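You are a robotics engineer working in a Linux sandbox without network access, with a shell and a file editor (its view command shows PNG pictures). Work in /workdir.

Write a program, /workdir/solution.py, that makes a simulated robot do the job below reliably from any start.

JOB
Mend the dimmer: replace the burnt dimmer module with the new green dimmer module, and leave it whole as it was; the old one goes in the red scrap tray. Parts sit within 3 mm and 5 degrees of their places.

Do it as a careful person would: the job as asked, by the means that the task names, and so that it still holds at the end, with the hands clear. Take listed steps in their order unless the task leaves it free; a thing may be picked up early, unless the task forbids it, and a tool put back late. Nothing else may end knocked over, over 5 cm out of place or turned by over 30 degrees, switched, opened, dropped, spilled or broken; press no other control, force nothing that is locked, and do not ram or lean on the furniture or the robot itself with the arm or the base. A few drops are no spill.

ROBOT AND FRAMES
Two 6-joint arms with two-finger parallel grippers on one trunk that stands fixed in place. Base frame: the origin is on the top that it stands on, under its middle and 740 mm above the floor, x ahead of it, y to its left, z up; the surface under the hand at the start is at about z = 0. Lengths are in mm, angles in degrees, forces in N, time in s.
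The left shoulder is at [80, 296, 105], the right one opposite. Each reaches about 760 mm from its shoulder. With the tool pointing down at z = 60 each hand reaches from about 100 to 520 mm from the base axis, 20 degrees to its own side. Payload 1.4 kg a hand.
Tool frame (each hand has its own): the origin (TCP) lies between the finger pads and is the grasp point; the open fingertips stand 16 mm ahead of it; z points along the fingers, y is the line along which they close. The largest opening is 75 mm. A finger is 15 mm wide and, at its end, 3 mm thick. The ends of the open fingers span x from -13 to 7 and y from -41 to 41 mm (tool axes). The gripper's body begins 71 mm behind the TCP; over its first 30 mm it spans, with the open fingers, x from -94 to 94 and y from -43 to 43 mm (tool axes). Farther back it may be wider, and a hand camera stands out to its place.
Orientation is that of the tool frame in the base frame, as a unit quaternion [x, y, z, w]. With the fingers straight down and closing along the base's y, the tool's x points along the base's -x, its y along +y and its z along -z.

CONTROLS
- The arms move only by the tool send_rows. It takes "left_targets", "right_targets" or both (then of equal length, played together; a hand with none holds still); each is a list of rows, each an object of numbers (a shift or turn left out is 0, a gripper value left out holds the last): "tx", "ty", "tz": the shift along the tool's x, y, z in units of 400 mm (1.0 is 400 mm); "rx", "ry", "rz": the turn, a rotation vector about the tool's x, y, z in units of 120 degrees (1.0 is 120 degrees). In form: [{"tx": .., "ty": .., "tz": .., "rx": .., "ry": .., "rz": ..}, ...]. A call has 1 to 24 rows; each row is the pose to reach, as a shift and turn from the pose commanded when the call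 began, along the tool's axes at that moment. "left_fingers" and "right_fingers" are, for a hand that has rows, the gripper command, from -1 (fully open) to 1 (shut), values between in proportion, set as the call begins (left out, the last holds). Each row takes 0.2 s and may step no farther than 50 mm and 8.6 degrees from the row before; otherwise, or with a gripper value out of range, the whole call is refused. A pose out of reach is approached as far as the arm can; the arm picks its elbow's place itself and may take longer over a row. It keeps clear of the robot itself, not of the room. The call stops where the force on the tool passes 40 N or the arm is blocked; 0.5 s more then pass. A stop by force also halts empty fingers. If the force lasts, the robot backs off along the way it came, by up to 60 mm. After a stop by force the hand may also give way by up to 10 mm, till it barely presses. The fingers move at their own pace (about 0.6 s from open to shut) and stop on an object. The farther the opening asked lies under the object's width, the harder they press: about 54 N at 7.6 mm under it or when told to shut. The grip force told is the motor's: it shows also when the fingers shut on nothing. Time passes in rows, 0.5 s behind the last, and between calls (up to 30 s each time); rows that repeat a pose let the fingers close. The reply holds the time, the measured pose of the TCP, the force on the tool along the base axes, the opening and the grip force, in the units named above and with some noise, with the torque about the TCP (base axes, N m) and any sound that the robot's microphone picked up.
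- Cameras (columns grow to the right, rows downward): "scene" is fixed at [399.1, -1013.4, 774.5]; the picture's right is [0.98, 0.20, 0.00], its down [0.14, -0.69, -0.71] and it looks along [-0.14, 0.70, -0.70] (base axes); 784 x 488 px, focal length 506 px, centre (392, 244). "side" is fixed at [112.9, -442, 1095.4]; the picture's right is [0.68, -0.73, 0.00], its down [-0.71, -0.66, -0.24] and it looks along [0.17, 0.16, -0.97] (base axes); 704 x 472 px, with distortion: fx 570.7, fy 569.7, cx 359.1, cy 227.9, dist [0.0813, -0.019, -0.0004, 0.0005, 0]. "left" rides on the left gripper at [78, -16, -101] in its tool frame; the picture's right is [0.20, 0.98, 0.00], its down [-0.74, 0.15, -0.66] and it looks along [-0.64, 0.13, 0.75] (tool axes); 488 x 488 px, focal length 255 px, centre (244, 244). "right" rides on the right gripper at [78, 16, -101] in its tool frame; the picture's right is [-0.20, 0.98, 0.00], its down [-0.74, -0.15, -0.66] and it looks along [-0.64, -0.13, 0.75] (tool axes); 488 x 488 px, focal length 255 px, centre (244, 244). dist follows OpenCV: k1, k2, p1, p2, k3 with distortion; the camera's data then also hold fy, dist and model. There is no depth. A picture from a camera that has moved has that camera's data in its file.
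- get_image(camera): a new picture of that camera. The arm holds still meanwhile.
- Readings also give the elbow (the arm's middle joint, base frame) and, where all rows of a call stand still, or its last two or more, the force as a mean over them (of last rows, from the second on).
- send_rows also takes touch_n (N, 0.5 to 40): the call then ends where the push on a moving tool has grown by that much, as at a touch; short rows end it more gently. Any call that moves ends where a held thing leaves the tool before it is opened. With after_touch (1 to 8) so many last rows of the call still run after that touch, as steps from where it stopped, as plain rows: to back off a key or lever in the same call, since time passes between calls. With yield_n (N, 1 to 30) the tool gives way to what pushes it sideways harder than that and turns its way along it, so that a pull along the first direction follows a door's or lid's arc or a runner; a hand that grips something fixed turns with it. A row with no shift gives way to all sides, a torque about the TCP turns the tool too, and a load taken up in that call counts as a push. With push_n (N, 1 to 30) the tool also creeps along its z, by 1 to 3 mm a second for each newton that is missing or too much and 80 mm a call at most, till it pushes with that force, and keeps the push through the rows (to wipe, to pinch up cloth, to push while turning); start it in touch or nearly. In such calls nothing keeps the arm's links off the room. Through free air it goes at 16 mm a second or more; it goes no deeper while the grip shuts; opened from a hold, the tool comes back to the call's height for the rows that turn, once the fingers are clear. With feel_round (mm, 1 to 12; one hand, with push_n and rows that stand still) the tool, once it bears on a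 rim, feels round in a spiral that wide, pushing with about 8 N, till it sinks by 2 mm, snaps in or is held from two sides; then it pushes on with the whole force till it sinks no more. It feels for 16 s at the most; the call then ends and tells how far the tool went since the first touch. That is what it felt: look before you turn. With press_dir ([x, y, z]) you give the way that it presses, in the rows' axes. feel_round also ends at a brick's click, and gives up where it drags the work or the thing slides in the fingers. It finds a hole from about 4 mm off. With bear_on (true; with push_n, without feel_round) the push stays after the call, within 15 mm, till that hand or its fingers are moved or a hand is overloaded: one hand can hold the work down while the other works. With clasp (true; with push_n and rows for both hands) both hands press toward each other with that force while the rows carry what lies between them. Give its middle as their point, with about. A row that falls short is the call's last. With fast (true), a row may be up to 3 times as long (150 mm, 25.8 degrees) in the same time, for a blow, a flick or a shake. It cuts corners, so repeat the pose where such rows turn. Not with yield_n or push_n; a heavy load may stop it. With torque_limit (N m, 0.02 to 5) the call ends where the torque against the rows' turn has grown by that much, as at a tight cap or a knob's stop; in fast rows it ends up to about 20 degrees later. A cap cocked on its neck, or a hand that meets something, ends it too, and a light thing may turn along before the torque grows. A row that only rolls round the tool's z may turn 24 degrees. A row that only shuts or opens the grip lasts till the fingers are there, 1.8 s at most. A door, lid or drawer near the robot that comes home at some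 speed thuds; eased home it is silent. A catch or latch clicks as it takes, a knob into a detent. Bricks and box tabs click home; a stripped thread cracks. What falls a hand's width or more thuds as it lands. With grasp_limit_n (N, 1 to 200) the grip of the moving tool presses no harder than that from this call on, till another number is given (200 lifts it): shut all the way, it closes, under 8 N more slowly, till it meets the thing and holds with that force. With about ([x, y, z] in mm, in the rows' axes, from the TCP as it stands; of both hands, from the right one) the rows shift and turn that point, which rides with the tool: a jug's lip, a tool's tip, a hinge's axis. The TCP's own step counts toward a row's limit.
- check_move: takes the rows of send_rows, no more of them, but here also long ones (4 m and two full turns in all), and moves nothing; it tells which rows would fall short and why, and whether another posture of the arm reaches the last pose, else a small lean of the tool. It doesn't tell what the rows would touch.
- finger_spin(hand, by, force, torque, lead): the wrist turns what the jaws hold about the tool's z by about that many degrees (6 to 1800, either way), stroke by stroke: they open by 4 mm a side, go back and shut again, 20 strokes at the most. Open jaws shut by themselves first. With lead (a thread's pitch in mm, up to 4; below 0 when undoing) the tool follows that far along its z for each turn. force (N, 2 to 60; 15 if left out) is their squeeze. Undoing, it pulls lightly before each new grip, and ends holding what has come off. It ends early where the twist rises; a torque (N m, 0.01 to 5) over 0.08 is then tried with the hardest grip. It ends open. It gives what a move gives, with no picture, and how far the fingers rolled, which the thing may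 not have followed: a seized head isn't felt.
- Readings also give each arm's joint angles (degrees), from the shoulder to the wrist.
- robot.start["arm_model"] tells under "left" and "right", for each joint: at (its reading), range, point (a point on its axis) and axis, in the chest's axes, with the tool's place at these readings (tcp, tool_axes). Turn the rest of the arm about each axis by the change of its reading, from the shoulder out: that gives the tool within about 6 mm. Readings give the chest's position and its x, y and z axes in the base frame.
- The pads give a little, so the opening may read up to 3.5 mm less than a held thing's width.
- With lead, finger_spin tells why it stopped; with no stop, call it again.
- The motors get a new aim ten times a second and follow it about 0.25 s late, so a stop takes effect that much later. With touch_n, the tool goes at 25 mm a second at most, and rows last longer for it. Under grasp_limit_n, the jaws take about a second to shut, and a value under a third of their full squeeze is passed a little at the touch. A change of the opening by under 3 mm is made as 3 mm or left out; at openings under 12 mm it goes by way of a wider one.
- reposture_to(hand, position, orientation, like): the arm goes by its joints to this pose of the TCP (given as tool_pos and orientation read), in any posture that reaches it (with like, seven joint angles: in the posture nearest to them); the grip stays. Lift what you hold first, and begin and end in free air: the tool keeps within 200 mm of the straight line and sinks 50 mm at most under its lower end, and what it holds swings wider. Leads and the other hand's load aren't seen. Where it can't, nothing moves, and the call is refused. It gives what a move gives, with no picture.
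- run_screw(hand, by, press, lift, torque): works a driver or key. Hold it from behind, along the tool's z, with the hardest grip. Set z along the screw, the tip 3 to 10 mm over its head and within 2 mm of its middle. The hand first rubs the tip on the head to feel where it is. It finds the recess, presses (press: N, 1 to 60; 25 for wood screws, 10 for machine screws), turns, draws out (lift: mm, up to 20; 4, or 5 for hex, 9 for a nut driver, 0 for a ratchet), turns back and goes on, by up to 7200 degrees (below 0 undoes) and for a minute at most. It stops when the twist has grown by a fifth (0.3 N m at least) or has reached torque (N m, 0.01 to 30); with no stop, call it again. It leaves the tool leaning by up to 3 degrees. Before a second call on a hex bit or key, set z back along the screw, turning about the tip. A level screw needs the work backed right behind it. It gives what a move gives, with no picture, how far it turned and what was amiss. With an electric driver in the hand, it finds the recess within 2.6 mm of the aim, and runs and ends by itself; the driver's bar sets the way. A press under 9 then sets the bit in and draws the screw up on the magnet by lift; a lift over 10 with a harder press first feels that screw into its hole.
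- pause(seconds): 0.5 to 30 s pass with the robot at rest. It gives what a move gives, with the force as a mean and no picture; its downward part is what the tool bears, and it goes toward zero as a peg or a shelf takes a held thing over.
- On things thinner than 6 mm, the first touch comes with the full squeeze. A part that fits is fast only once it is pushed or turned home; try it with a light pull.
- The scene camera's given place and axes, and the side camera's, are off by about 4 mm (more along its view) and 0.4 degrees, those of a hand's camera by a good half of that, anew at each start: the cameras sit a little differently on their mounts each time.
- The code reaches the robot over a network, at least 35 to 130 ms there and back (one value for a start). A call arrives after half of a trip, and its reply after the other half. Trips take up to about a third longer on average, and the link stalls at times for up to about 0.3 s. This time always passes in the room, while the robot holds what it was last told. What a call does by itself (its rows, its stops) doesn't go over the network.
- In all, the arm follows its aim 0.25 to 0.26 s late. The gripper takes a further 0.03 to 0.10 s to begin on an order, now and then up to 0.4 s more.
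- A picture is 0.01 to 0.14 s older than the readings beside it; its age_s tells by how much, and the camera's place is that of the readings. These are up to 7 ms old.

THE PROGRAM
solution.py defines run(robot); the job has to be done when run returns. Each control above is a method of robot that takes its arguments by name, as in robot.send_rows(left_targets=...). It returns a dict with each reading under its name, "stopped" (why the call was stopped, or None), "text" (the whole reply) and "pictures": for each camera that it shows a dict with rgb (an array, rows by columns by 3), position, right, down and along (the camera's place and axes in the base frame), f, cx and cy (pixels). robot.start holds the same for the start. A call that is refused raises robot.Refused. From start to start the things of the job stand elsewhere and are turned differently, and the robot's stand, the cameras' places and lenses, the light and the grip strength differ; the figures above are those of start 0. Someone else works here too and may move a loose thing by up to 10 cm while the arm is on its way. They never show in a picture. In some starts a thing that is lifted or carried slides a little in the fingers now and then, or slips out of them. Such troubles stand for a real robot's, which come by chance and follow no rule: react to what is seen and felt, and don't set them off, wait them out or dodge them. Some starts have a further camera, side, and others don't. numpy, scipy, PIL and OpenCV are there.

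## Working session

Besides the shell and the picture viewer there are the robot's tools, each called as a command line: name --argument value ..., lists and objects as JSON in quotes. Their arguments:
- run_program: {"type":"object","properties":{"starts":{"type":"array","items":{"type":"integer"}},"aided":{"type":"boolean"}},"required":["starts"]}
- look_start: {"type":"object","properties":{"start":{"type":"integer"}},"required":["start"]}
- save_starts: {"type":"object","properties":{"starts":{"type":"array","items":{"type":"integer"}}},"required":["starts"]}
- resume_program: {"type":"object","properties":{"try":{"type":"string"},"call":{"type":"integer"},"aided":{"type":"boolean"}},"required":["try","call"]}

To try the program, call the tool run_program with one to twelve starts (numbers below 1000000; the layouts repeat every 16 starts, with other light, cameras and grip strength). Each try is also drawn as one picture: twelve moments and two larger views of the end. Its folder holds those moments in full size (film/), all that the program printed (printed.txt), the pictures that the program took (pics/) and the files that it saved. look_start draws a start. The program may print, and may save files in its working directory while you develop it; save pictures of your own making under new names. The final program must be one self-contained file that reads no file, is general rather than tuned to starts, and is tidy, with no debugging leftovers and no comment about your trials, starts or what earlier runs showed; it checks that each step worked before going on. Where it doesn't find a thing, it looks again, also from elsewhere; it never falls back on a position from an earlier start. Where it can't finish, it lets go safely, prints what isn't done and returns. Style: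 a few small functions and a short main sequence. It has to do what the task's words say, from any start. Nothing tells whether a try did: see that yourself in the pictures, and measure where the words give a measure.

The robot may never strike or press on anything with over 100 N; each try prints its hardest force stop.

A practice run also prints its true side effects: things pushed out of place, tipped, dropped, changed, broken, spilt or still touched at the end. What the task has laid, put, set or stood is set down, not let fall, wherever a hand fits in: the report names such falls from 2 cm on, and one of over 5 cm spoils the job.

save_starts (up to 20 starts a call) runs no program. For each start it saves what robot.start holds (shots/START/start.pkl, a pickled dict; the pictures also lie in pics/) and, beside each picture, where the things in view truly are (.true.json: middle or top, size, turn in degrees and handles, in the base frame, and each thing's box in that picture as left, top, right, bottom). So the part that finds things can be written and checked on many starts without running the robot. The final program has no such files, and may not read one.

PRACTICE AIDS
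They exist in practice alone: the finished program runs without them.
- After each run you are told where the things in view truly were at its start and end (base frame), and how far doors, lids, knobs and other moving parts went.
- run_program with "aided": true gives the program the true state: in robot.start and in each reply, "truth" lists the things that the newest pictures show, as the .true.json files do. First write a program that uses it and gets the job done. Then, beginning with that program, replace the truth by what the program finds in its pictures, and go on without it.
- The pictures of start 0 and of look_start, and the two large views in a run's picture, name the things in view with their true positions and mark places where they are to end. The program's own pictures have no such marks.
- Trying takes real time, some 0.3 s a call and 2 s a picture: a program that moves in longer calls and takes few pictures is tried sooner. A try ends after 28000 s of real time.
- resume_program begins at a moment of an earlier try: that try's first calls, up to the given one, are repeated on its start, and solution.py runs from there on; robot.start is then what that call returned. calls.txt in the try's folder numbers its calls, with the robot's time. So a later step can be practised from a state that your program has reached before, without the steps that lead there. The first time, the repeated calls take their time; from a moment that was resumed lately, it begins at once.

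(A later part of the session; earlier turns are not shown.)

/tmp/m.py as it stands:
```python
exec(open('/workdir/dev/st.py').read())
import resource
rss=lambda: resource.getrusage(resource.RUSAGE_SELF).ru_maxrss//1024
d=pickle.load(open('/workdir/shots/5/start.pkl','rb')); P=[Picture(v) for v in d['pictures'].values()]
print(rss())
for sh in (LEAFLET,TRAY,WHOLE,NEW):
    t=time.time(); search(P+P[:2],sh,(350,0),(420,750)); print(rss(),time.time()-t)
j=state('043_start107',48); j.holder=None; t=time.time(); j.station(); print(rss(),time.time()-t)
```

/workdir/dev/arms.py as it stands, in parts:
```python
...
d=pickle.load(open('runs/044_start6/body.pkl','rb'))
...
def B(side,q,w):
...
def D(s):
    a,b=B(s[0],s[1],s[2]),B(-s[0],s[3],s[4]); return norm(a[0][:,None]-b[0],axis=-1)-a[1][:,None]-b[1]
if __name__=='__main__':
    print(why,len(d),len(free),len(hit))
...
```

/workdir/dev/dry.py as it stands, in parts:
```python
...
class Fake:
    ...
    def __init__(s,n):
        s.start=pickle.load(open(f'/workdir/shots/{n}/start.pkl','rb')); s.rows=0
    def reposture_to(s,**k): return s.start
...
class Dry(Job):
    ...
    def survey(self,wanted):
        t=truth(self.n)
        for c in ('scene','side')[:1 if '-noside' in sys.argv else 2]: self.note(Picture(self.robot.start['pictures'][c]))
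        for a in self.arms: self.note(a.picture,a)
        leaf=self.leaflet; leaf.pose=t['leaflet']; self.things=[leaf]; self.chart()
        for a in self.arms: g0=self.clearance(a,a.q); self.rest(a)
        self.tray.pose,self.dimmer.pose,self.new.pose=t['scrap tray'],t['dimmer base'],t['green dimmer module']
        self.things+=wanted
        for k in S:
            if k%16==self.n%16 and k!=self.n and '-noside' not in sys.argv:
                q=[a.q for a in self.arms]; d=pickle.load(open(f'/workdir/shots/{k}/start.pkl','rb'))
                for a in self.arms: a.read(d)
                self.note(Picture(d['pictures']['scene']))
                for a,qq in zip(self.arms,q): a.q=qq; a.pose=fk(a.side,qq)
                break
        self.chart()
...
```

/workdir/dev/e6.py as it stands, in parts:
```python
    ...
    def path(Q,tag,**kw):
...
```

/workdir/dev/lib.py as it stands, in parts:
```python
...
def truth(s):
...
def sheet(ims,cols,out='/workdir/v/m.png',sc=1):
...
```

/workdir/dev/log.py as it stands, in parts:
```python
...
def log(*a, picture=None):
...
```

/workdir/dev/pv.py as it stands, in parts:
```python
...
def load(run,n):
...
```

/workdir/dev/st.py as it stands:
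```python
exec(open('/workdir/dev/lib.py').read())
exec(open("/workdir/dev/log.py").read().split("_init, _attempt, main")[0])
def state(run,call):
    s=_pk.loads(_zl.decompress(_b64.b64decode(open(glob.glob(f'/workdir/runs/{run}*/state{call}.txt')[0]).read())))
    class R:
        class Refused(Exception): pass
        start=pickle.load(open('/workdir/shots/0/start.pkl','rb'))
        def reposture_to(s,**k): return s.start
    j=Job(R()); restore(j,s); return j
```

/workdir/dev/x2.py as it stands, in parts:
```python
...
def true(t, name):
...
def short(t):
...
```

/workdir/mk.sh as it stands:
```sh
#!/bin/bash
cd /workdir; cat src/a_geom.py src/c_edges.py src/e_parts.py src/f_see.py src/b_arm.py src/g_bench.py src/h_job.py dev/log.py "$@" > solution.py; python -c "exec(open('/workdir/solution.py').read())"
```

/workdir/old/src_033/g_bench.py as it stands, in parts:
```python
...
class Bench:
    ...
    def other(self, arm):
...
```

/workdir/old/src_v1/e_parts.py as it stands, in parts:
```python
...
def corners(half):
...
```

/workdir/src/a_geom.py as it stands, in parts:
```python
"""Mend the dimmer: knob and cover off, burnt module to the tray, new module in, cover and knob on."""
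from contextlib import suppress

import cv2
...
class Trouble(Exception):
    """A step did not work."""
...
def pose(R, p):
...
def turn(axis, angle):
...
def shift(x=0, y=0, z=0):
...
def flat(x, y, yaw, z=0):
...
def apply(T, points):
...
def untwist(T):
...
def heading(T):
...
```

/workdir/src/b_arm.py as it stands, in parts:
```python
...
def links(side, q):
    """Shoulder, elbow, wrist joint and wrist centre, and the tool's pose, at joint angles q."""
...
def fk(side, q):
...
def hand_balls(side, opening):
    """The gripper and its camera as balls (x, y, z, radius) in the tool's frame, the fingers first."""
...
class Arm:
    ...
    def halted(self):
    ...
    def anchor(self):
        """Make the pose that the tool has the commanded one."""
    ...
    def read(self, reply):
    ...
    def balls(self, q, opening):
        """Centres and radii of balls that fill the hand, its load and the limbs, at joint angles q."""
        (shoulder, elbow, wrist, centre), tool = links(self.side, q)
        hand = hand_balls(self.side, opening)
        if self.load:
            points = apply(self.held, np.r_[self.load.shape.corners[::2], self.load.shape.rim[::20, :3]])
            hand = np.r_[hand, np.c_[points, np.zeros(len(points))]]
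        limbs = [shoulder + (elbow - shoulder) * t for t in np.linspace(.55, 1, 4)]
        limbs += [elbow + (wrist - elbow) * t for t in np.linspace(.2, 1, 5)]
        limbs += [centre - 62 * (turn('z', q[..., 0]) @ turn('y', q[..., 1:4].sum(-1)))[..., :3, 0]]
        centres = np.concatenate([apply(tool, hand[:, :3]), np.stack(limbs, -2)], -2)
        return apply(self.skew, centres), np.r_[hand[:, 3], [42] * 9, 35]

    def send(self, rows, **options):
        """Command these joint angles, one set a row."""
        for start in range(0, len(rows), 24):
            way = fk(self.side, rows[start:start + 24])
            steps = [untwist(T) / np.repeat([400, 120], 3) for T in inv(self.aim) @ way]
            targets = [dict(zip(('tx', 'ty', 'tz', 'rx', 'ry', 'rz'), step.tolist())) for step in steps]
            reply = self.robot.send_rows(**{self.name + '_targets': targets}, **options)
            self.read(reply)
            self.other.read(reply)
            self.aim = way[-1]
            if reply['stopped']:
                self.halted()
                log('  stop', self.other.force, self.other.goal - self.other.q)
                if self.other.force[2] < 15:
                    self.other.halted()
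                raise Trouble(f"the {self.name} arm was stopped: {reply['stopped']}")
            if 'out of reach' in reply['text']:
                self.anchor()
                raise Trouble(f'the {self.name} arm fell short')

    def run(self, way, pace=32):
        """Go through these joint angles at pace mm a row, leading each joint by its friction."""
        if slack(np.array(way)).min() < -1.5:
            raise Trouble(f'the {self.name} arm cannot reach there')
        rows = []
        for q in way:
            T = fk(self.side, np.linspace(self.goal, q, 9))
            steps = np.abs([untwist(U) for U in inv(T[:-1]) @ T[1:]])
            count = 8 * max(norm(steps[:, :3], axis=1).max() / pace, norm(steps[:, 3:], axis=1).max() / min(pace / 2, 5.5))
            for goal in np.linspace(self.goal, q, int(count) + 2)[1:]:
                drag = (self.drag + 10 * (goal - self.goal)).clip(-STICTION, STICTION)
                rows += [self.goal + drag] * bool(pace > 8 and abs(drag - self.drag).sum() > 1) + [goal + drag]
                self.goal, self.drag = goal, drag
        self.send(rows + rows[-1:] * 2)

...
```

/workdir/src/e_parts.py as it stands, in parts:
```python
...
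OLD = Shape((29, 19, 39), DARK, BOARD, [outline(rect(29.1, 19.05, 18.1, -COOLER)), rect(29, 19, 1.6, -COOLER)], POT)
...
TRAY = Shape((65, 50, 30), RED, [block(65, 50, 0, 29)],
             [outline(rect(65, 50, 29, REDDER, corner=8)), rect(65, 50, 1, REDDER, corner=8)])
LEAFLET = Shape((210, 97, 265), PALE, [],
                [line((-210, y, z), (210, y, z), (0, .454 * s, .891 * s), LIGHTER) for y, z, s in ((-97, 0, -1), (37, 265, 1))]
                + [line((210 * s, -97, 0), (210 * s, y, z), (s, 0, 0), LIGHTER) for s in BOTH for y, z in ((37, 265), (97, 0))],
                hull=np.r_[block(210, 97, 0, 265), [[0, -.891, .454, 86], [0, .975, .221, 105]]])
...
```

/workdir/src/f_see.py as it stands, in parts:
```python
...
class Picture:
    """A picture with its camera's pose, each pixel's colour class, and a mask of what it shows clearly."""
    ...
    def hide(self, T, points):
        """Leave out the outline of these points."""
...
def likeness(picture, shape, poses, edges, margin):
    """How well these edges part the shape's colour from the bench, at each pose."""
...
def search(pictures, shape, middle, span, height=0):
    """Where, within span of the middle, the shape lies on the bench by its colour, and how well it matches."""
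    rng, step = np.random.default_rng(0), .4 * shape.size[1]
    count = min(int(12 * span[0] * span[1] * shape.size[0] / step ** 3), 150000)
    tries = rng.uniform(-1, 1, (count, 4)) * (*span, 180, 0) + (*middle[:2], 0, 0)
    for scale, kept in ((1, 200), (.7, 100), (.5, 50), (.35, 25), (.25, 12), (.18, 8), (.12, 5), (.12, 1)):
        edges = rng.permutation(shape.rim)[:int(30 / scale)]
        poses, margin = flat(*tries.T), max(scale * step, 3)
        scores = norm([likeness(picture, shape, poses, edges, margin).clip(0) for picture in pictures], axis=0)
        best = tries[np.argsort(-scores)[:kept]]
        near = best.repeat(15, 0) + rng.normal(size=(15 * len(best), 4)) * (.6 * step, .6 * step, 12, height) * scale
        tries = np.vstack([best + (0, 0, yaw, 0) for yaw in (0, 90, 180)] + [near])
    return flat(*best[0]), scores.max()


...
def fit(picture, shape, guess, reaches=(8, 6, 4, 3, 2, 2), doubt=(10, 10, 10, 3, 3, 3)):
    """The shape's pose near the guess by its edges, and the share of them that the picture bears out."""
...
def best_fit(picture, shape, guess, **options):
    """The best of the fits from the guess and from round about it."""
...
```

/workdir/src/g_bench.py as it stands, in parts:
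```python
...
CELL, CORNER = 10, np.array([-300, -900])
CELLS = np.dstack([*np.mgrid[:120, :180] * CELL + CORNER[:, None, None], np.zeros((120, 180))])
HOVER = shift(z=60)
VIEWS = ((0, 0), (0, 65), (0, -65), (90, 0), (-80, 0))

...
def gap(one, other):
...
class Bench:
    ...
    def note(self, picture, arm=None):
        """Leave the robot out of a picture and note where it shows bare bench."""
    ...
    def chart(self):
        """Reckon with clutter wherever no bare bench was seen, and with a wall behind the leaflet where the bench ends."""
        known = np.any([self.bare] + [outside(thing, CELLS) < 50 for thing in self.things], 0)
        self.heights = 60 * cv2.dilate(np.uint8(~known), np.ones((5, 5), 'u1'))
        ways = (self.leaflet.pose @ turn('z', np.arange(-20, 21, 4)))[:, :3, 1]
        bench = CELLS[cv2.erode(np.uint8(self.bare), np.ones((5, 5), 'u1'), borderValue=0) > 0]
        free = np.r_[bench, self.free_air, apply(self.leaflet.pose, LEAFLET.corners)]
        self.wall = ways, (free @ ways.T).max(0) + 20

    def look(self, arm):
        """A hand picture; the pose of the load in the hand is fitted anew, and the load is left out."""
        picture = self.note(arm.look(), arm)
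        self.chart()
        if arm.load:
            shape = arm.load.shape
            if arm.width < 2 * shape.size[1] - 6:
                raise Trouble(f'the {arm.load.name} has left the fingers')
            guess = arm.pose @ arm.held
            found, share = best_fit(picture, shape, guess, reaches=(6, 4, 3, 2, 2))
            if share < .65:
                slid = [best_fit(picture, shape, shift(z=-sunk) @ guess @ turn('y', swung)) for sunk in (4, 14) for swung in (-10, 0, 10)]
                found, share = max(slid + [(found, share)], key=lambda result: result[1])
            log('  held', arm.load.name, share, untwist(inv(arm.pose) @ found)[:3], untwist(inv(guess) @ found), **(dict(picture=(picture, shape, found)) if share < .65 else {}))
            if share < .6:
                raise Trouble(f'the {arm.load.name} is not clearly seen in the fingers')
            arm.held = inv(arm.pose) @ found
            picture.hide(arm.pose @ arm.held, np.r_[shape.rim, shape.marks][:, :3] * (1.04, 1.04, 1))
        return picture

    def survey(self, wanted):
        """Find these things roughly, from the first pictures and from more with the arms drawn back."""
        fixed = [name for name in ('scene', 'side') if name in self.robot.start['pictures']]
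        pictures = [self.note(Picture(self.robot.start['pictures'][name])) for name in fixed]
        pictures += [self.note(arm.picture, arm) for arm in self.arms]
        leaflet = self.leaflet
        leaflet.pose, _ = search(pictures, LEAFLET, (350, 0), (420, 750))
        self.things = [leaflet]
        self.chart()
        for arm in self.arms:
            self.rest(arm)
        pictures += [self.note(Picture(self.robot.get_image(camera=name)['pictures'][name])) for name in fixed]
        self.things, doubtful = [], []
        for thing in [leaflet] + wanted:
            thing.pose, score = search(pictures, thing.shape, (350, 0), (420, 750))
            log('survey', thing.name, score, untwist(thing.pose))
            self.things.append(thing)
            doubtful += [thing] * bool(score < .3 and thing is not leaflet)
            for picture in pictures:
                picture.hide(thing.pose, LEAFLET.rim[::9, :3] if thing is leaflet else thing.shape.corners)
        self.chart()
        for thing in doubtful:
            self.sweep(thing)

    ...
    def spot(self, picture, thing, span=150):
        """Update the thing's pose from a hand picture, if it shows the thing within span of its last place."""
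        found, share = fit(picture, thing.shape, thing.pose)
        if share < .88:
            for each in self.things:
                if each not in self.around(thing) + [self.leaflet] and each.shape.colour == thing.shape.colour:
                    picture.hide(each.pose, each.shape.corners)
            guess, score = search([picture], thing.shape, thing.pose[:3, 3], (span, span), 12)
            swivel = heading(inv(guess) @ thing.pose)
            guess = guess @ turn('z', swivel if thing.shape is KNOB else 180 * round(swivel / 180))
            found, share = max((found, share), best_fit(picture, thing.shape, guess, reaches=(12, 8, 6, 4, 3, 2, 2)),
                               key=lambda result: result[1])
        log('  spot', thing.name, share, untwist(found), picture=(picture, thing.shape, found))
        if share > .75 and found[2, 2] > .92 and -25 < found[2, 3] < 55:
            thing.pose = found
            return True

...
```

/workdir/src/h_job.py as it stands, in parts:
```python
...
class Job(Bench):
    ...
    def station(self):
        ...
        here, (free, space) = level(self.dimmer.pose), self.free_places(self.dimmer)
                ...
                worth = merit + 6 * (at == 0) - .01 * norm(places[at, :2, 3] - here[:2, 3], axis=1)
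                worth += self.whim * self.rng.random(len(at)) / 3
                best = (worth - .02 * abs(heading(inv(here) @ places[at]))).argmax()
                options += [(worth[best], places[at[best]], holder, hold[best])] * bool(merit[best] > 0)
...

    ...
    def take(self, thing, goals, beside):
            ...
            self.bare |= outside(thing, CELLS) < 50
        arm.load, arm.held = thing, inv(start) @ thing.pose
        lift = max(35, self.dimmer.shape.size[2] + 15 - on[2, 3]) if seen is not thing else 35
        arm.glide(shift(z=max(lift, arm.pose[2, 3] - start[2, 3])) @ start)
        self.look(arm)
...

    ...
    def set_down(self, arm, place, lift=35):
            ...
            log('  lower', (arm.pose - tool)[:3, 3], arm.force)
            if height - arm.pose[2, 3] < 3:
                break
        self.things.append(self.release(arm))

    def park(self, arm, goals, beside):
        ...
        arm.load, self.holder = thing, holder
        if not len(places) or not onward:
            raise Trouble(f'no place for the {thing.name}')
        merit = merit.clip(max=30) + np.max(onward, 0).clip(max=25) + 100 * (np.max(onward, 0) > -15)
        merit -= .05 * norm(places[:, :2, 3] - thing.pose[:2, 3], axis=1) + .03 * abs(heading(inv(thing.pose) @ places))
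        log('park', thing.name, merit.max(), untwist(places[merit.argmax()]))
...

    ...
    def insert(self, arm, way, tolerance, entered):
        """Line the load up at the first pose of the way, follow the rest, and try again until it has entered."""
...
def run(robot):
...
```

```bash
cd /workdir; cat > /tmp/t.py <<'E'
import sys; sys.path.insert(0,'dev')
from arms import *
np.set_printoptions(precision=0,suppress=True,linewidth=200)
rows=[]
for side,qs,w,oq,ow,t in d:
    m=re.search(r'\(row (\d+): ([^;]*); short by ([\d.]+) mm',t)
    if m and 'other' in m[2]:
        k=int(m[1])-1; x=D((side,qs[k],w,oq,ow))
        if x.min()>12:
            a,b=B(side,qs[k],w),B(-side,oq,ow); order=np.argsort(x.ravel())[:60]; ij=np.unravel_index(order,x.shape)
            body=x[26:,26:].min()
            print(round(x.min()),'row',k,'short',m[3],np.unravel_index(x.argmin(),x.shape)[0].item(),np.unravel_index(x.argmin(),x.shape)[1].item(),'limbs',round(body),'q',qs[k],'oq',oq,round(w),round(ow), re.search(r'short: ([^(]*)',t)[1][:30])
E
python /tmp/t.py | sort -n -r | head -30
```

```text
46 row 8 short 5.0 19 35 limbs 57 q [-59.  16.  80.  67.  -1.  66.] oq [ 37. -33. 138.  46. -15.  70.] 55 0 row 9, 18, 19, 20, 21, 22, 23,
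39 row 12 short 4.0 19 14 limbs 50 q [ 44.   5. 104.  59.   4. -80.] oq [ -62.   -4.  116.   53.   20. -107.] 55 0 row 13, 22, 23, 24 
33 row 10 short 4.0 19 35 limbs 82 q [-56.  17.  75.  63. -17.  65.] oq [ 37. -33. 138.  46. -15.  70.] 55 0 row 11, 15, 16, 17, 18, 19, 20
29 row 12 short 3.0 35 35 limbs 29 q [ 53.  -2. 103.  72.   2. -69.] oq [-64. -11. 124.  45. -11.  94.] 75 0 row 13, 20, 21, 22, 23, 24 
28 row 11 short 3.0 13 18 limbs 76 q [-47.  -1. 101.  59.  -5.  79.] oq [ 46. -15. 129.  31.  21. -42.] 75 0 row 12 
24 row 11 short 5.0 12 18 limbs 78 q [-47.  18.  76.  79. -22.  71.] oq [ 51. -16. 124.  59.  22. -72.] 55 75 row 12, 16, 17, 18, 19, 20, 21
23 row 14 short 5.0 13 20 limbs 59 q [-45.   8.  92.  64. -12.  78.] oq [ 36.   1. 114.  44.  35. -25.] 75 75 row 15 
22 row 18 short 6.0 18 35 limbs 74 q [ 41. -18. 103.  81.   6. -85.] oq [-74.   6. 107.  42.   3.  65.] 75 0 row 19, 20, 21, 22, 23, 24 
21 row 9 short 7.0 19 35 limbs 61 q [-55. -30. 120.  62.   6.  78.] oq [ 71.  -4. 121.  35.  16. -96.] 55 0 row 10 
19 row 15 short 5.0 19 35 limbs 31 q [ 50.  -2. 100.  69.  -0. -59.] oq [ -62.   -4.  116.   53.   20. -107.] 55 0 row 16, 17, 18, 19, 20, 21, 22
18 row 21 short 8.0 18 35 limbs 59 q [ 52.  -7. 101.  67.  18. -57.] oq [-64. -11. 124.  45. -11.  94.] 75 0 row 22, 23, 24 
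16 row 22 short 4.0 18 19 limbs 33 q [ 44. -40. 139.  55.   1. -85.] oq [-74.   6. 107.  42.   3.  65.] 75 0 row 23 
16 row 16 short 4.0 18 18 limbs 53 q [-50.  15.  87.  58.  -9.  73.] oq [ 51. -16. 124.  59.  22. -72.] 55 75 row 17 
15 row 17 short 4.0 20 18 limbs 38 q [-48.  22.  79.  80. -11.  72.] oq [ 46. -15. 129.  31.  21. -42.] 75 0 row 18, 24 
14 row 16 short 5.0 35 35 limbs 14 q [ 50. -10. 118.  51.  -0. -78.] oq [ -62.   -4.  116.   53.   20. -107.] 55 0 row 17, 21, 22, 23, 24 
13 row 18 short 3.0 23 35 limbs 37 q [ 33.   7.  94.  70. -10.  -1.] oq [-71.  29.  74.  72.  24. -31.] 55 75 row 19, 20, 21, 22, 23, 24 
13 row 15 short 5.0 35 18 limbs 13 q [ 39.   5. 107.  73. -21. -72.] oq [-48.  11. 102.  45. -13. -57.] 75 75 row 16, 17, 18, 19, 20, 21, 22
12 row 17 short 6.0 19 35 limbs 55 q [-51.  14.  79.  75. -17.  68.] oq [ 51. -16. 124.  59.  22. -72.] 55 75 row 18, 19, 20, 21, 22, 23, 24
```

```bash
cd /workdir; sed -n '43,50p;72,77p' runs/043_start107/calls.txt; sed -n '130,135p' runs/039_start6/calls.txt; sed -n '20,25p' runs/039_start4/calls.txt; grep -h "out of reach" runs/04*/log.txt runs/039*/log.txt | cut -c1-220 | sort | uniq | head -20
```

```text
43 92.8 s send_rows
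44 98.5 s send_rows
45 100.7 s send_rows
46 100.8 s get_image
47 102.2 s send_rows
48 102.9 s reposture_to
49 104.7 s send_rows
50 108.3 s send_rows
72 155.4 s send_rows
73 157.4 s send_rows
74 157.5 s get_image
75 158.9 s send_rows
76 159.7 s reposture_to
77 161.5 s send_rows
130 282.0 s get_image
131 285.6 s send_rows
132 285.6 s get_image
133 286.7 s send_rows
134 287.5 s reposture_to
135 289.3 s send_rows
20 61.2 s get_image
21 63.0 s send_rows
22 65.2 s send_rows
23 68.0 s send_rows
24 68.9 s reposture_to
25 70.3 s send_rows
      !! 103 send_rows ['left hand out of reach, approached as far as the arm can: row 4 (row 4: the arm would meet the other arm; short by 8.0 mm and 1.0 degrees)'] None
      !! 131 send_rows ['left hand out of reach, approached as far as the arm can: row 4 (row 4: the arm would meet the other arm; short by 3.0 mm and 1.0 degrees)'] None
      !! 133 send_rows ["right hand out of reach, approached as far as the arm can: row 2 (row 2: the arm would meet the robot's body; short by 4.0 mm and 1.0 degrees)"] None
      !! 142 send_rows ["right hand out of reach, approached as far as the arm can: row 2 (row 2: the arm would meet the robot's body; short by 4.0 mm and 0.0 degrees)"] None
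      !! 150 send_rows ["right hand out of reach, approached as far as the arm can: row 2 (row 2: the arm would meet the robot's body; short by 3.0 mm and 0.0 degrees)"] None
      !! 158 send_rows ["right hand out of reach, approached as far as the arm can: row 2 (row 2: the arm would meet the robot's body; short by 4.0 mm and 1.0 degrees)"] None
      !! 159 send_rows ['left hand out of reach, approached as far as the arm can: row 4 (row 4: the arm would meet the other arm; short by 4.0 mm and 1.0 degrees)'] None
      !! 187 send_rows ['left hand out of reach, approached as far as the arm can: row 4 (row 4: the arm would meet the other arm; short by 3.0 mm and 1.0 degrees)'] None
      !! 23 send_rows ["right hand out of reach, approached as far as the arm can: row 11 (row 11: the arm would meet the robot's body; short by 8.0 mm and 1.0 degrees)"] None
      !! 47 send_rows ['left hand out of reach, approached as far as the arm can: row 3 (row 3: the arm would meet the other arm; short by 5.0 mm and 1.0 degrees)'] None
      !! 75 send_rows ['left hand out of reach, approached as far as the arm can: row 3 (row 3: the arm would meet the other arm; short by 8.0 mm and 1.0 degrees)'] None
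```

```bash
cd /workdir; cat > /tmp/t.py <<'E'
import sys; sys.path.insert(0,'dev')
from arms import *
from scipy.optimize import minimize
np.set_printoptions(precision=0,suppress=True,linewidth=200)
# free samples: all rows that passed, also those after an isolated failure
Hs=[];Fs=[]
for side,qs,w,oq,ow,t in d:
    m=re.search(r'short: row ([\d, ]+) \(row (\d+): ([^;]*); short by ([\d.]+) mm',t)
    bad=[int(x)-1 for x in m[1].split(',')] if m else []
    k=bad[0] if bad else 24
    Fs+=[(side,q,w,oq,ow) for q in qs[max(5,k-2):k]]
    if m and 'other' in m[3] and k>5: Hs.append((side,qs[k],w,oq,ow))
def model(side,q,w,p):
    (sh,el,wr,ce),tool=links(side,q)
    hand=hand_balls(side,w); hand[14:20,1]=np.sign(hand[14:20,1])*np.maximum(abs(hand[14:20,1]),p[0]); hand[18:20,0]+=p[1]
    hand[:8,3]+=p[2]; hand[8:14,3]+=p[3]; hand[14:20,3]+=p[4]; hand[20:23,3]+=p[5]; hand[23:26,3]+=p[6]
    R=(turn('z',q[0])@turn('y',q[1:4].sum()))[:3,:3]
    limbs=[sh+(el-sh)*t for t in np.linspace(.55,1,4)]+[el+(wr-el)*t for t in np.linspace(.2,1,5)]+[ce+R@(p[8],0,p[9])]
    return np.r_[apply(tool,hand[:,:3]),limbs],np.r_[hand[:,3],[42+p[7]]*9,p[10]]
def gaps(S,p): return np.array([gap(model(s[0],s[1],s[2],p),model(-s[0],s[3],s[4],p)) for s in S])
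import time
Fs=Fs[::4]
def loss(p):
    h,f=gaps(Hs,p),gaps(Fs,p); return np.logaddexp(0,h/4).mean()*1.5+np.logaddexp(0,-f/4).mean()
p=np.array([28,0,0,0,0,0,0,0,-62,0,35.])
best=loss(p); print(best); t0=time.time()
for step in (8,4,2):
    for rep in range(2):
        for i in range(len(p)):
            for s in (step,-step):
                while time.time()-t0<420:
                    r=p.copy(); r[i]+=s; l=loss(r)
                    if l<best-1e-4: p,best=r,l
                    else: break
    print(p,best)
h,f=gaps(Hs,p),gaps(Fs,p); print('hit',np.percentile(h,[0,10,25,50,75,90,95,99,100]),'free',np.percentile(f,[0,1,10,25,50]))
E
python /tmp/t.py
```

```text
2.9111268036806557
[ 28.   0. -32. -16.  -8.   0.  -8.   0. -78.   8.  35.] 1.744696645229181
[ 28. -28. -32. -12. -16.  -4.  -4.   0. -74.   8.  35.] 1.542687765143585
[ 28. -32. -32. -12. -14.  -4.  -4.   0. -74.   6.  35.] 1.5187348295230456
hit [-31. -20. -14.  -6.  -1.   3.   8.  22.  35.] free [-32. -18.  -8.  -2.   4.]
```

```bash
cd /workdir; cat > dev/wall.py <<'E'
exec(open('/workdir/dev/st.py').read())
def job(n):
    class R:
        class Refused(Exception): pass
        start=pickle.load(open(f'/workdir/shots/{n}/start.pkl','rb'))
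        def reposture_to(s,**k): return s.start
    return Job(R())
def leaflet(n):
    c=[flat(*t['centre'][:2],t['yaw']) for f in glob.glob(f'/workdir/shots/{n}/pics/*.true.json') for t in json.load(open(f))['things'] if t['name']=='leaflet']
    return min(c,key=lambda T:norm(T[:2,3]-truth(n)['dimmer base'][:2,3]))
def px(p): return np.int32(np.c_[179-(p[:,1]-CORNER[1])/CELL,119-(p[:,0]-CORNER[0])/CELL]*2+1)
if __name__=='__main__':
    ims=[]
    for L in range(16):
        cnt=0;k=0
        for n in S:
            if n%16==L:
                j=job(n)
                for c in ('scene','side'): j.note(Picture(j.robot.start['pictures'][c]))
                cnt=cnt+j.bare*1.;k+=1
        im=cv2.cvtColor(cv2.resize(np.uint8((cnt>0)*90+cnt/k*160)[::-1,::-1],None,fx=2,fy=2,interpolation=0),cv2.COLOR_GRAY2BGR)
        cv2.polylines(im,[px(apply(leaflet(L),LEAFLET.corners[[0,2,6,4]]))],True,(0,0,255))
        for p in px(np.array([[60,300],[60,-300]])): cv2.circle(im,tuple(p),4,(0,255,0),-1)
        cv2.putText(im,f'{L} ({k})',(5,20),0,.6,(0,255,255),2); ims.append(im)
    sheet(ims,4)
E
python dev/wall.py
```

```text
(no output)
```

View /workdir/v/m.png

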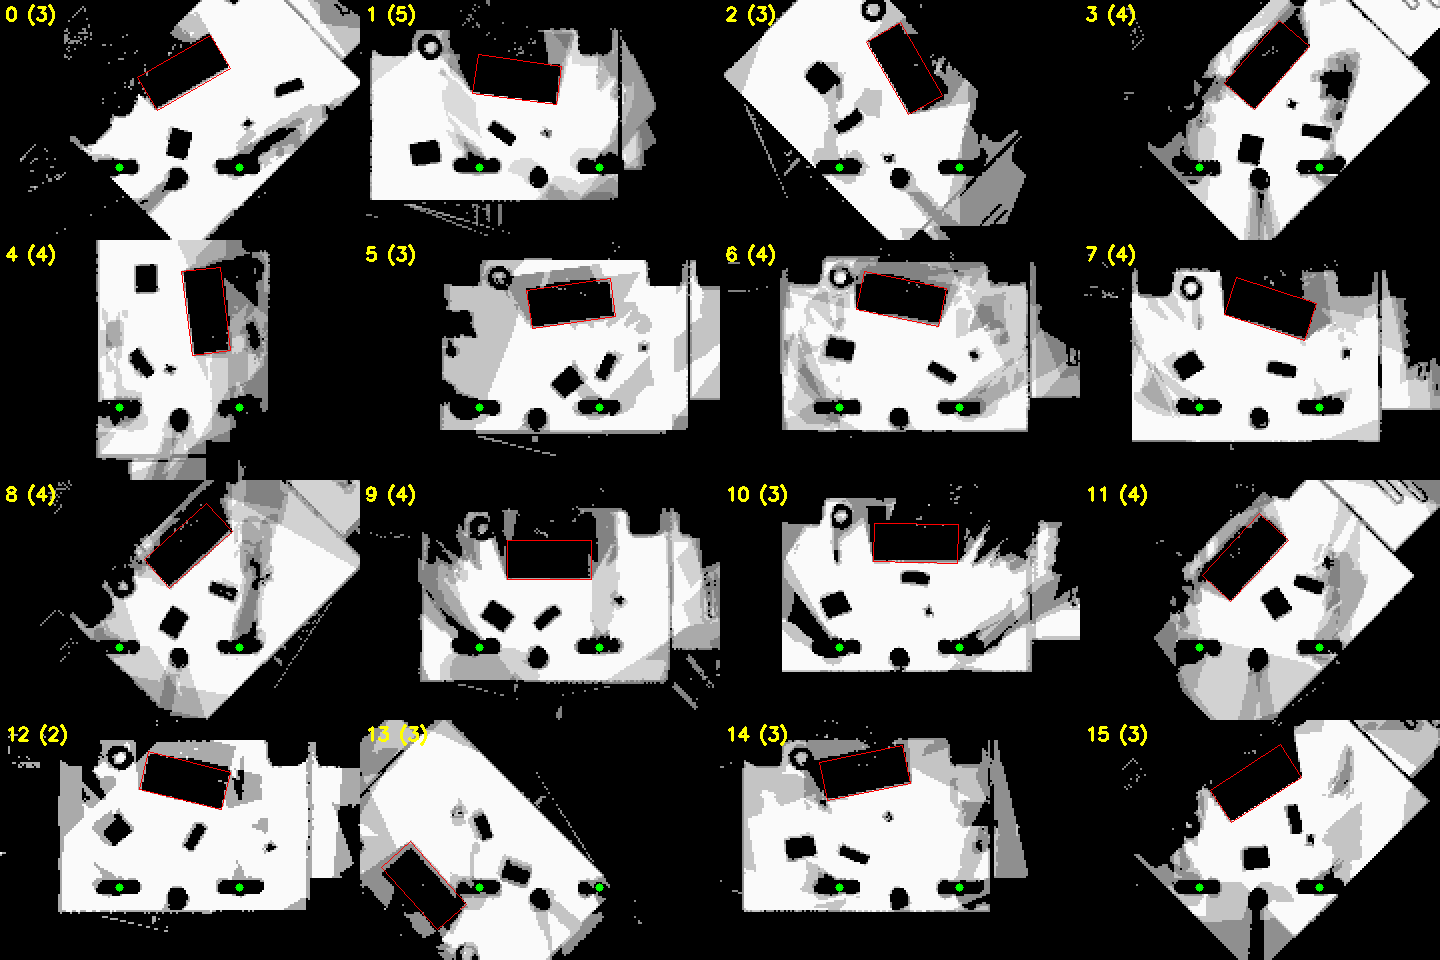

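```bash
cd /workdir; python - <<'E'
p='src/g_bench.py'; s=open(p).read()
a=s.index("        ways = (self.leaflet.pose @ turn"); b=s.index("    def look(self, arm):")
s=s[:a]+"""        ways = (self.leaflet.pose @ turn('z', np.arange(-20, 21, 2)))[:, :3, 1]
        bench = CELLS[cv2.erode(np.uint8(self.bare), np.ones((5, 5), 'u1'), borderValue=0) > 0]
        least = (np.r_[self.free_air, apply(self.leaflet.pose, LEAFLET.corners)] @ ways.T).max(0)
        depths = np.sort(np.r_[[least], np.maximum(bench @ ways.T, least)], 0)
        ends = np.where(np.diff(depths, axis=0, append=np.inf) > 25, depths, np.inf)
        self.wall = ways, ends.min(0) + 20

"""+s[b:]
open(p,'w').write(s)
p='src/b_arm.py'; s=open(p).read()
s=s.replace("centre - 62 * (turn","centre - 72 * (turn")
open(p,'w').write(s)
E
cat > /tmp/t.py <<'E'
exec(open('/workdir/dev/wall.py').read().split("if __name__")[0])
def test(j,way,dist):
    side=np.cross(way,(0,0,1)); P=way*dist+np.arange(-900,900,20)[:,None]*side
    P=P[np.hypot(P[:,0]-60,abs(P[:,1])-300)<650]
    e=(j.wall[1]-P@j.wall[0].T).min(-1); return (round(e.min()),round(e.max())) if len(P) else None
T={}
for L in range(16):
    a=np.radians(45*round((heading(leaflet(L))+90)/45)); way=np.array([np.cos(a),np.sin(a),0]); js=[]
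    for n in S:
        if n%16==L:
            j=job(n); j.leaflet.pose=leaflet(n); j.things=[j.leaflet]
            j.note(Picture(j.robot.start['pictures']['scene']))
            for arm in j.arms: j.note(arm.picture,arm)
            j.chart(); w0=j.wall
            j.note(Picture(j.robot.start['pictures']['side'])); j.chart(); js.append((n,j,w0))
    bare=np.any([j.bare for _,j,_ in js],0); big=CELLS[cv2.erode(np.uint8(bare),np.ones((7,7),'u1'),borderValue=0)>0]@way
    front=np.percentile(big,.3)-35; rear=(apply(leaflet(L),LEAFLET.corners)@way).max()
    h=np.histogram(CELLS[bare]@way,np.arange(rear-100,rear+300,14.15 if abs(way).max()<.9 else 10)); dist=h[1][np.argmax(h[0]<4)]; T[L]=way,dist
    print(L,'front',round(front),'rear',round(rear),'wall',round(dist),end=': ')
    for n,j,w0 in js:
        a=test(j,way,dist); j.wall=w0; print(n,a,test(j,way,dist),end=' | ')
    print()
j=state('043_start100',113); print(test(j,*T[4])); j.chart(); print(test(j,*T[4]))
pickle.dump(T,open('/tmp/walls.pkl','wb'))
cv2.imwrite('v/m.png',cv2.resize(np.uint8(j.bare[::-1,::-1])*255,None,fx=4,fy=4,interpolation=0))
E
python /tmp/t.py
```

```text
0 front -304 rear 505 wall 561: 0 (-119, -24) (-119, -24) | 16 (-119, -30) (-119, -36) | 500000 (-119, -26) (-119, -26) | 
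1 front -105 rear 621 wall 751: 1 None None | 17 None None | 2001 None None | 123457 None None | 864209 None None | 
2 front -247 rear 558 wall 600: 2 (-424, -17) (-424, -21) | 18 (-423, -14) (-423, -16) | 654322 (-292, -17) (-292, -17) | 
3 front -254 rear 486 wall 613: 3 (-365, -34) (-365, -34) | 19 (-320, -20) (-320, -20) | 4003 (-365, -27) (-365, -27) | 250003 (-365, -20) (-365, -20) | 
4 front -405 rear 258 wall 458: 4 (-222, -27) (-222, -27) | 20 (-172, -15) (-172, -15) | 99812 (-222, -27) (-222, -27) | 900004 (-220, -17) (-220, -27) | 
5 front -75 rear 703 wall 803: 5 None None | 21 None None | 17461 None None | 
6 front -65 rear 739 wall 819: 6 None None | 22 None None | 333334 None None | 987654 None None | 
7 front -115 rear 708 wall 758: 7 None None | 23 None None | 700007 None None | 931415 None None | 
8 front -311 rear 476 wall 560: 8 (-274, -20) (-274, -20) | 24 (-274, -20) (-274, -20) | 1000 (-259, -20) (-274, -20) | 808088 (-274, -21) (-274, -21) | 
9 front -115 rear 592 wall 752: 9 None None | 25 None None | 137 None None | 404041 None None | 
10 front -65 rear 680 wall 810: 10 None None | 26 None None | 3002 None None | 
11 front -254 rear 511 wall 595: 11 (-300, -23) (-300, -23) | 27 (-301, -9) (-301, -23) | 512347 (-301, -16) (-301, -23) | 777771 (-297, -16) (-297, -16) | 
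12 front -65 rear 736 wall 796: 12 None None | 28 None None | 
13 front -304 rear 467 wall 579: 13 (-199, -64) (-199, -93) | 29 (-217, -21) (-230, -21) | 600013 (-190, -79) (-230, -93) | 
14 front -65 rear 768 wall 808: 14 None None | 30 None None | 5230 None None | 
15 front -254 rear 557 wall 599: 15 (-151, -22) (-151, -23) | 31 (-142, -20) (-151, -23) | 999999 (-151, -23) (-151, -23) | 
(-41, 178)
(-220, -16)
```

```bash
cd /workdir; grep -n "scrap tray" runs/039_start4/log.txt | cut -c1-120; python dev/pv.py 043_start100 16 17
```

```text
5:survey scrap tray 0.74 [ 698.    164.14    0.     -0.     -0.   -176.95] 
112:  spot scrap tray 1.0 [ 694.66  163.71    0.75   -1.13   -1.65 -177.1 ] [p18]
118:  spot scrap tray 1.0 [ 697.66  162.51    0.6    -1.71   -2.35 -177.71] [p19]
```

View /workdir/v/m.png

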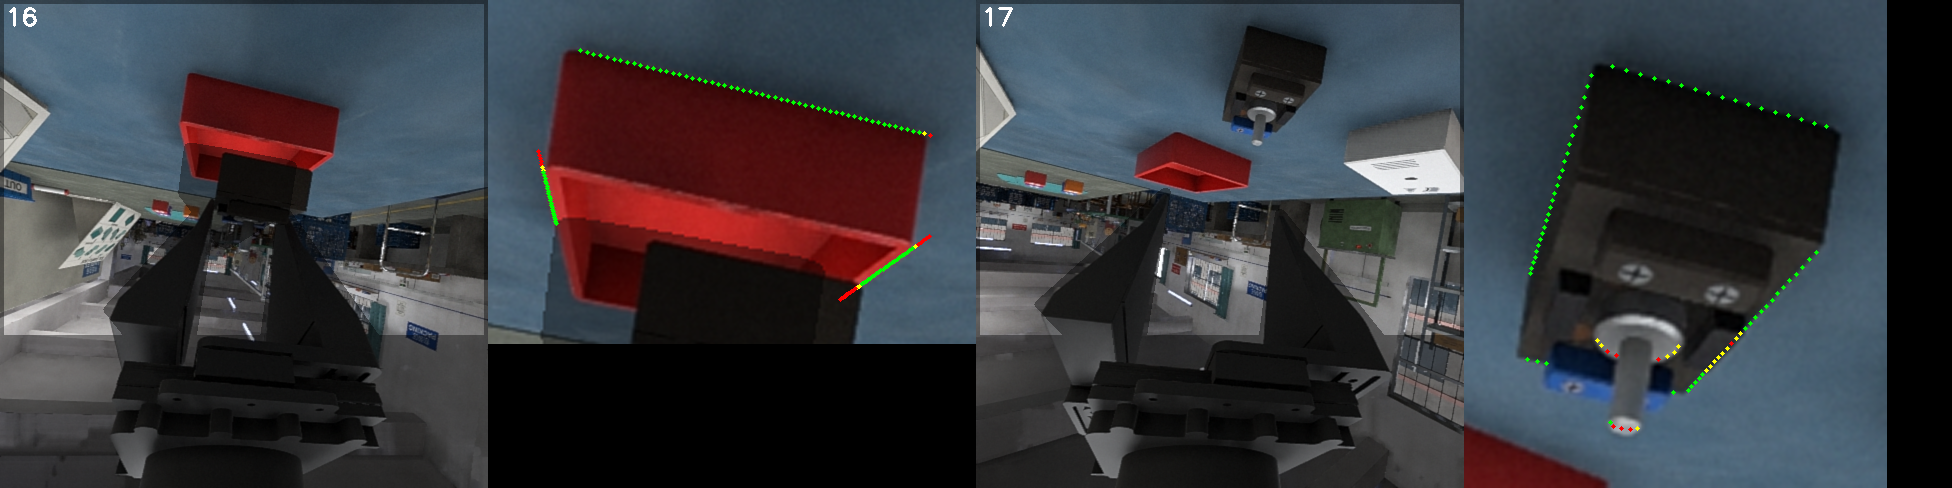

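```bash
cd /workdir; rm -rf old/src_043; cp -r src old/src_043; python - <<'E'
import re
p='src/a_geom.py'; s=open(p).read()
s=s.replace("from contextlib import suppress\n","import re\nfrom contextlib import suppress\nfrom itertools import product\n")
open(p,'w').write(s)

p='src/f_see.py'; s=open(p).read()
s=s.replace("""        edges = rng.permutation(shape.rim)[:int(30 / scale)]
        poses, margin = flat(*tries.T), max(scale * step, 3)
        scores = norm([likeness(picture, shape, poses, edges, margin).clip(0) for picture in pictures], axis=0)
""","""        edges, margin = rng.permutation(shape.rim)[:int(30 / scale)], max(scale * step, 3)
        scores = np.hstack([norm([likeness(picture, shape, flat(*some.T), edges, margin).clip(0) for picture in pictures], axis=0)
                            for some in np.array_split(tries, len(tries) // 4000 + 1)])
""")
open(p,'w').write(s)

p='src/b_arm.py'; s=open(p).read()
a=s.index("    def send(self"); b=s.index("    def run(self")
s=s[:a]+'''    def send(self, rows, **options):
        """Command these joint angles, one set a row; a stray row that falls short is passed over."""
        meant, passes = (self.goal, self.drag), 2
        while rows:
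            way = fk(self.side, rows[:24])
            steps = [untwist(T) / np.repeat([400, 120], 3) for T in inv(self.aim) @ way]
            targets = [dict(zip(('tx', 'ty', 'tz', 'rx', 'ry', 'rz'), step.tolist())) for step in steps]
            reply = self.robot.send_rows(**{self.name + '_targets': targets}, **options)
            self.read(reply)
            self.other.read(reply)
            self.aim, short = way[-1], re.search(r'out of reach.*?row (\\d+)', reply['text'])
            if reply['stopped']:
                self.halted()
                log('  stop', self.other.force, self.other.goal - self.other.q)
                if self.other.force[2] < 15:
                    self.other.halted()
                raise Trouble(f"the {self.name} arm was stopped: {reply['stopped']}")
            rows = rows[int(short[1]) if short else 24:]
            if short:
                self.anchor()
                if not (rows and passes):
                    raise Trouble(f'the {self.name} arm fell short')
                rows, passes = [(self.q + rows[0]) / 2] * bool(abs(self.q - rows[0]).max() > 3) + rows, passes - 1
        self.goal, self.drag = meant

'''+s[b:]
open(p,'w').write(s)

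p='src/g_bench.py'; s=open(p).read()
a=s.index("    def look(self, arm):"); b=s.index("    def survey(")
s=s[:a]+'''    def look(self, arm):
        """A hand picture, with the load left out."""
        picture = self.note(arm.look(), arm)
        self.chart()
        if arm.load:
            self.follow(arm, picture)
            shape = arm.load.shape
            picture.hide(arm.pose @ arm.held, np.r_[shape.rim, shape.marks][:, :3] * (1.04, 1.04, 1))
        return picture

    def follow(self, arm, picture):
        """Find anew how the load lies in the fingers, between which it may have slid."""
        shape, best = arm.load.shape, (0, arm.held)
        if arm.width < 2 * shape.size[1] - 6:
            raise Trouble(f'the {arm.load.name} has left the fingers')
        for count, slide in enumerate(SLIDES):
            found, share = fit(picture, shape, arm.pose @ slide @ arm.held, (6, 4, 3, 2, 2))
            if share > best[0] and abs((inv(arm.pose) @ found)[1, 3]) < 2.5:
                best = share, inv(arm.pose) @ found
            if best[0] > (.88 if count < 8 else .65):
                break
        log('  held', arm.load.name, best[0], best[1][:3, 3], untwist(inv(arm.held) @ best[1]), **(dict(picture=(picture, shape, arm.pose @ best[1])) if best[0] < .65 else {}))
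        if best[0] > .6:
            arm.held = best[1]
        elif shape is not OLD:
            raise Trouble(f'the {arm.load.name} is not clearly seen in the fingers')

'''+s[b:]
s=s.replace("""VIEWS = (""","""SLIDES = [shift(x, 0, z) @ turn('y', swung) for swung, x, z in sorted(
    product((0, -9, 9), range(-8, 9, 4), range(-4, 17, 4)), key=norm)]
VIEWS = (""")
s=s.replace("""        found, share = fit(picture, thing.shape, thing.pose)
        if share < .88:
""","""        reaches = 12, 8, 6, 4, 3, 2, 2
        found, share = fit(picture, thing.shape, thing.pose)
        if share < .88:
            found, share = best_fit(picture, thing.shape, thing.pose, reaches=reaches)
        if share < .88:
""")
s=s.replace("""            found, share = max((found, share), best_fit(picture, thing.shape, guess, reaches=(12, 8, 6, 4, 3, 2, 2)),
                               key=lambda result: result[1])
""","""            found, share = max((found, share), best_fit(picture, thing.shape, guess, reaches=reaches), key=lambda result: result[1])
""")
s=s.replace("-25 < found[2, 3] < 55","-20 < found[2, 3] < 55")
open(p,'w').write(s)

p='src/h_job.py'; s=open(p).read()
s=s.replace("""                worth += self.whim * self.rng.random(len(at)) / 3
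""","""                worth += self.whim * (places[at] @ hold)[:, :2, :3].reshape(-1, 6) @ self.rng.normal(size=6) / 5
""")
s=s.replace("""        arm.load, arm.held = thing, inv(start) @ thing.pose
""","""        arm.load, arm.held = thing, inv(start) @ thing.pose
        arm.held[1, 3] = 0
""")
s=s.replace("""            if height - arm.pose[2, 3] < 3:
                break
""","""            if height - arm.pose[2, 3] < 3 < arm.force[2]:
                break
""")
s=s.replace("""        if not len(places) or not onward:
            raise Trouble(f'no place for the {thing.name}')
        merit = merit.clip(max=30) + np.max(onward, 0).clip(max=25) + 100 * (np.max(onward, 0) > -15)
""","""        if not len(places):
            raise Trouble(f'no place for the {thing.name}')
        onward = np.max(onward + [0 * merit - 200], 0)
        merit = merit.clip(max=30) + onward.clip(max=25) + 100 * (onward > -15)
""")
open(p,'w').write(s)
E
./mk.sh; python /tmp/m.py; cat > /tmp/t.py <<'E'
exec(open('/workdir/dev/pv.py').read().split("if __name__")[0])
p,sh,W=load('043_start100',16)
for g in (flat(697,162,-178),flat(700,166,-176),flat(690,158,-179)):
    T,s=best_fit(p,TRAY,g,reaches=(12,8,6,4,3,2,2)); print(s,untwist(T))
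print([np.round(untwist(T)[[0,2,4]]).astype(int).tolist() for T in SLIDES[:14]],len(SLIDES))
E
python /tmp/t.py; grep -h "^  lower" runs/04[13]*/log.txt | awk '{print $NF}' | tr -d ']' | sort -n | uniq -c | awk '{printf "%s:%s ", $2,$1}' | cut -c1-1500
```

```text
117
120 0.4826376438140869
120 0.9193651676177979
125 3.089630126953125
125 3.6150965690612793
station right 3000 15.52 21.52 [169.99  69.53 -26.39] True [-0.5   0.18 -0.85] 
station left 3000 11.41 10.3 [120. -30.  60.] False [-0.64 -0.   -0.77] 
334 1.4846162796020508
0.8144329896907216 [ 696.22  160.28   -1.7    -0.4    -2.18 -177.39]
0.8144329896907216 [ 696.24  160.39   -1.76   -0.47   -2.03 -177.25]
0.8144329896907216 [ 696.12  160.22   -1.72   -0.52   -2.26 -177.47]
[[0, 0, 0], [-4, 0, 0], [0, -4, 0], [0, 4, 0], [4, 0, 0], [-4, -4, 0], [-4, 4, 0], [4, -4, 0], [4, 4, 0], [-8, 0, 0], [0, 8, 0], [8, 0, 0], [-8, -4, 0], [-8, 4, 0]] 90
-1.9:1 -1.6:2 -1.5:1 -1.4:2 -1.2:1 -1.1:1 -0.9:1 -0.8:1 -0.7:3 -0.6:3 -0.5:3 -0.4:1 -0.2:2 -0.1:3 :29 0.1:7 0.2:6 0.3:1 0.4:5 0.5:3 0.6:2 0.7:4 0.8:5 0.9:2 1.1:4 1.2:4 1.4:2 1.6:1 1.8:3 2.1:1 2.2:1 2.4:4 2.5:2 2.6:1 2.7:3 2.8:2 3.1:5 3.2:1 3.3:1 3.4:3 3.5:2 3.6:1 3.7:4 3.8:6 3.9:2 4.2:2 4.3:1 4.4:1 4.5:2 4.6:2 4.7:2 4.8:1 4.9:1 5.1:3 5.2:1 5.3:3 5.4:1 5.5:3 5.6:3 5.7:1 5.9:2 6.1:1 6.2:3 6.3:3 6.4:3 6.5:2 6.6:1 6.7:2 6.9:2 7.1:2 7.2:1 7.3:1 7.5:3 7.7:1 7.9:2 8.1:2 8.3:1 8.4:1 8.7:1 9.1:1 9.4:1 9.5:1 9.6:1 12.5:1 
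```

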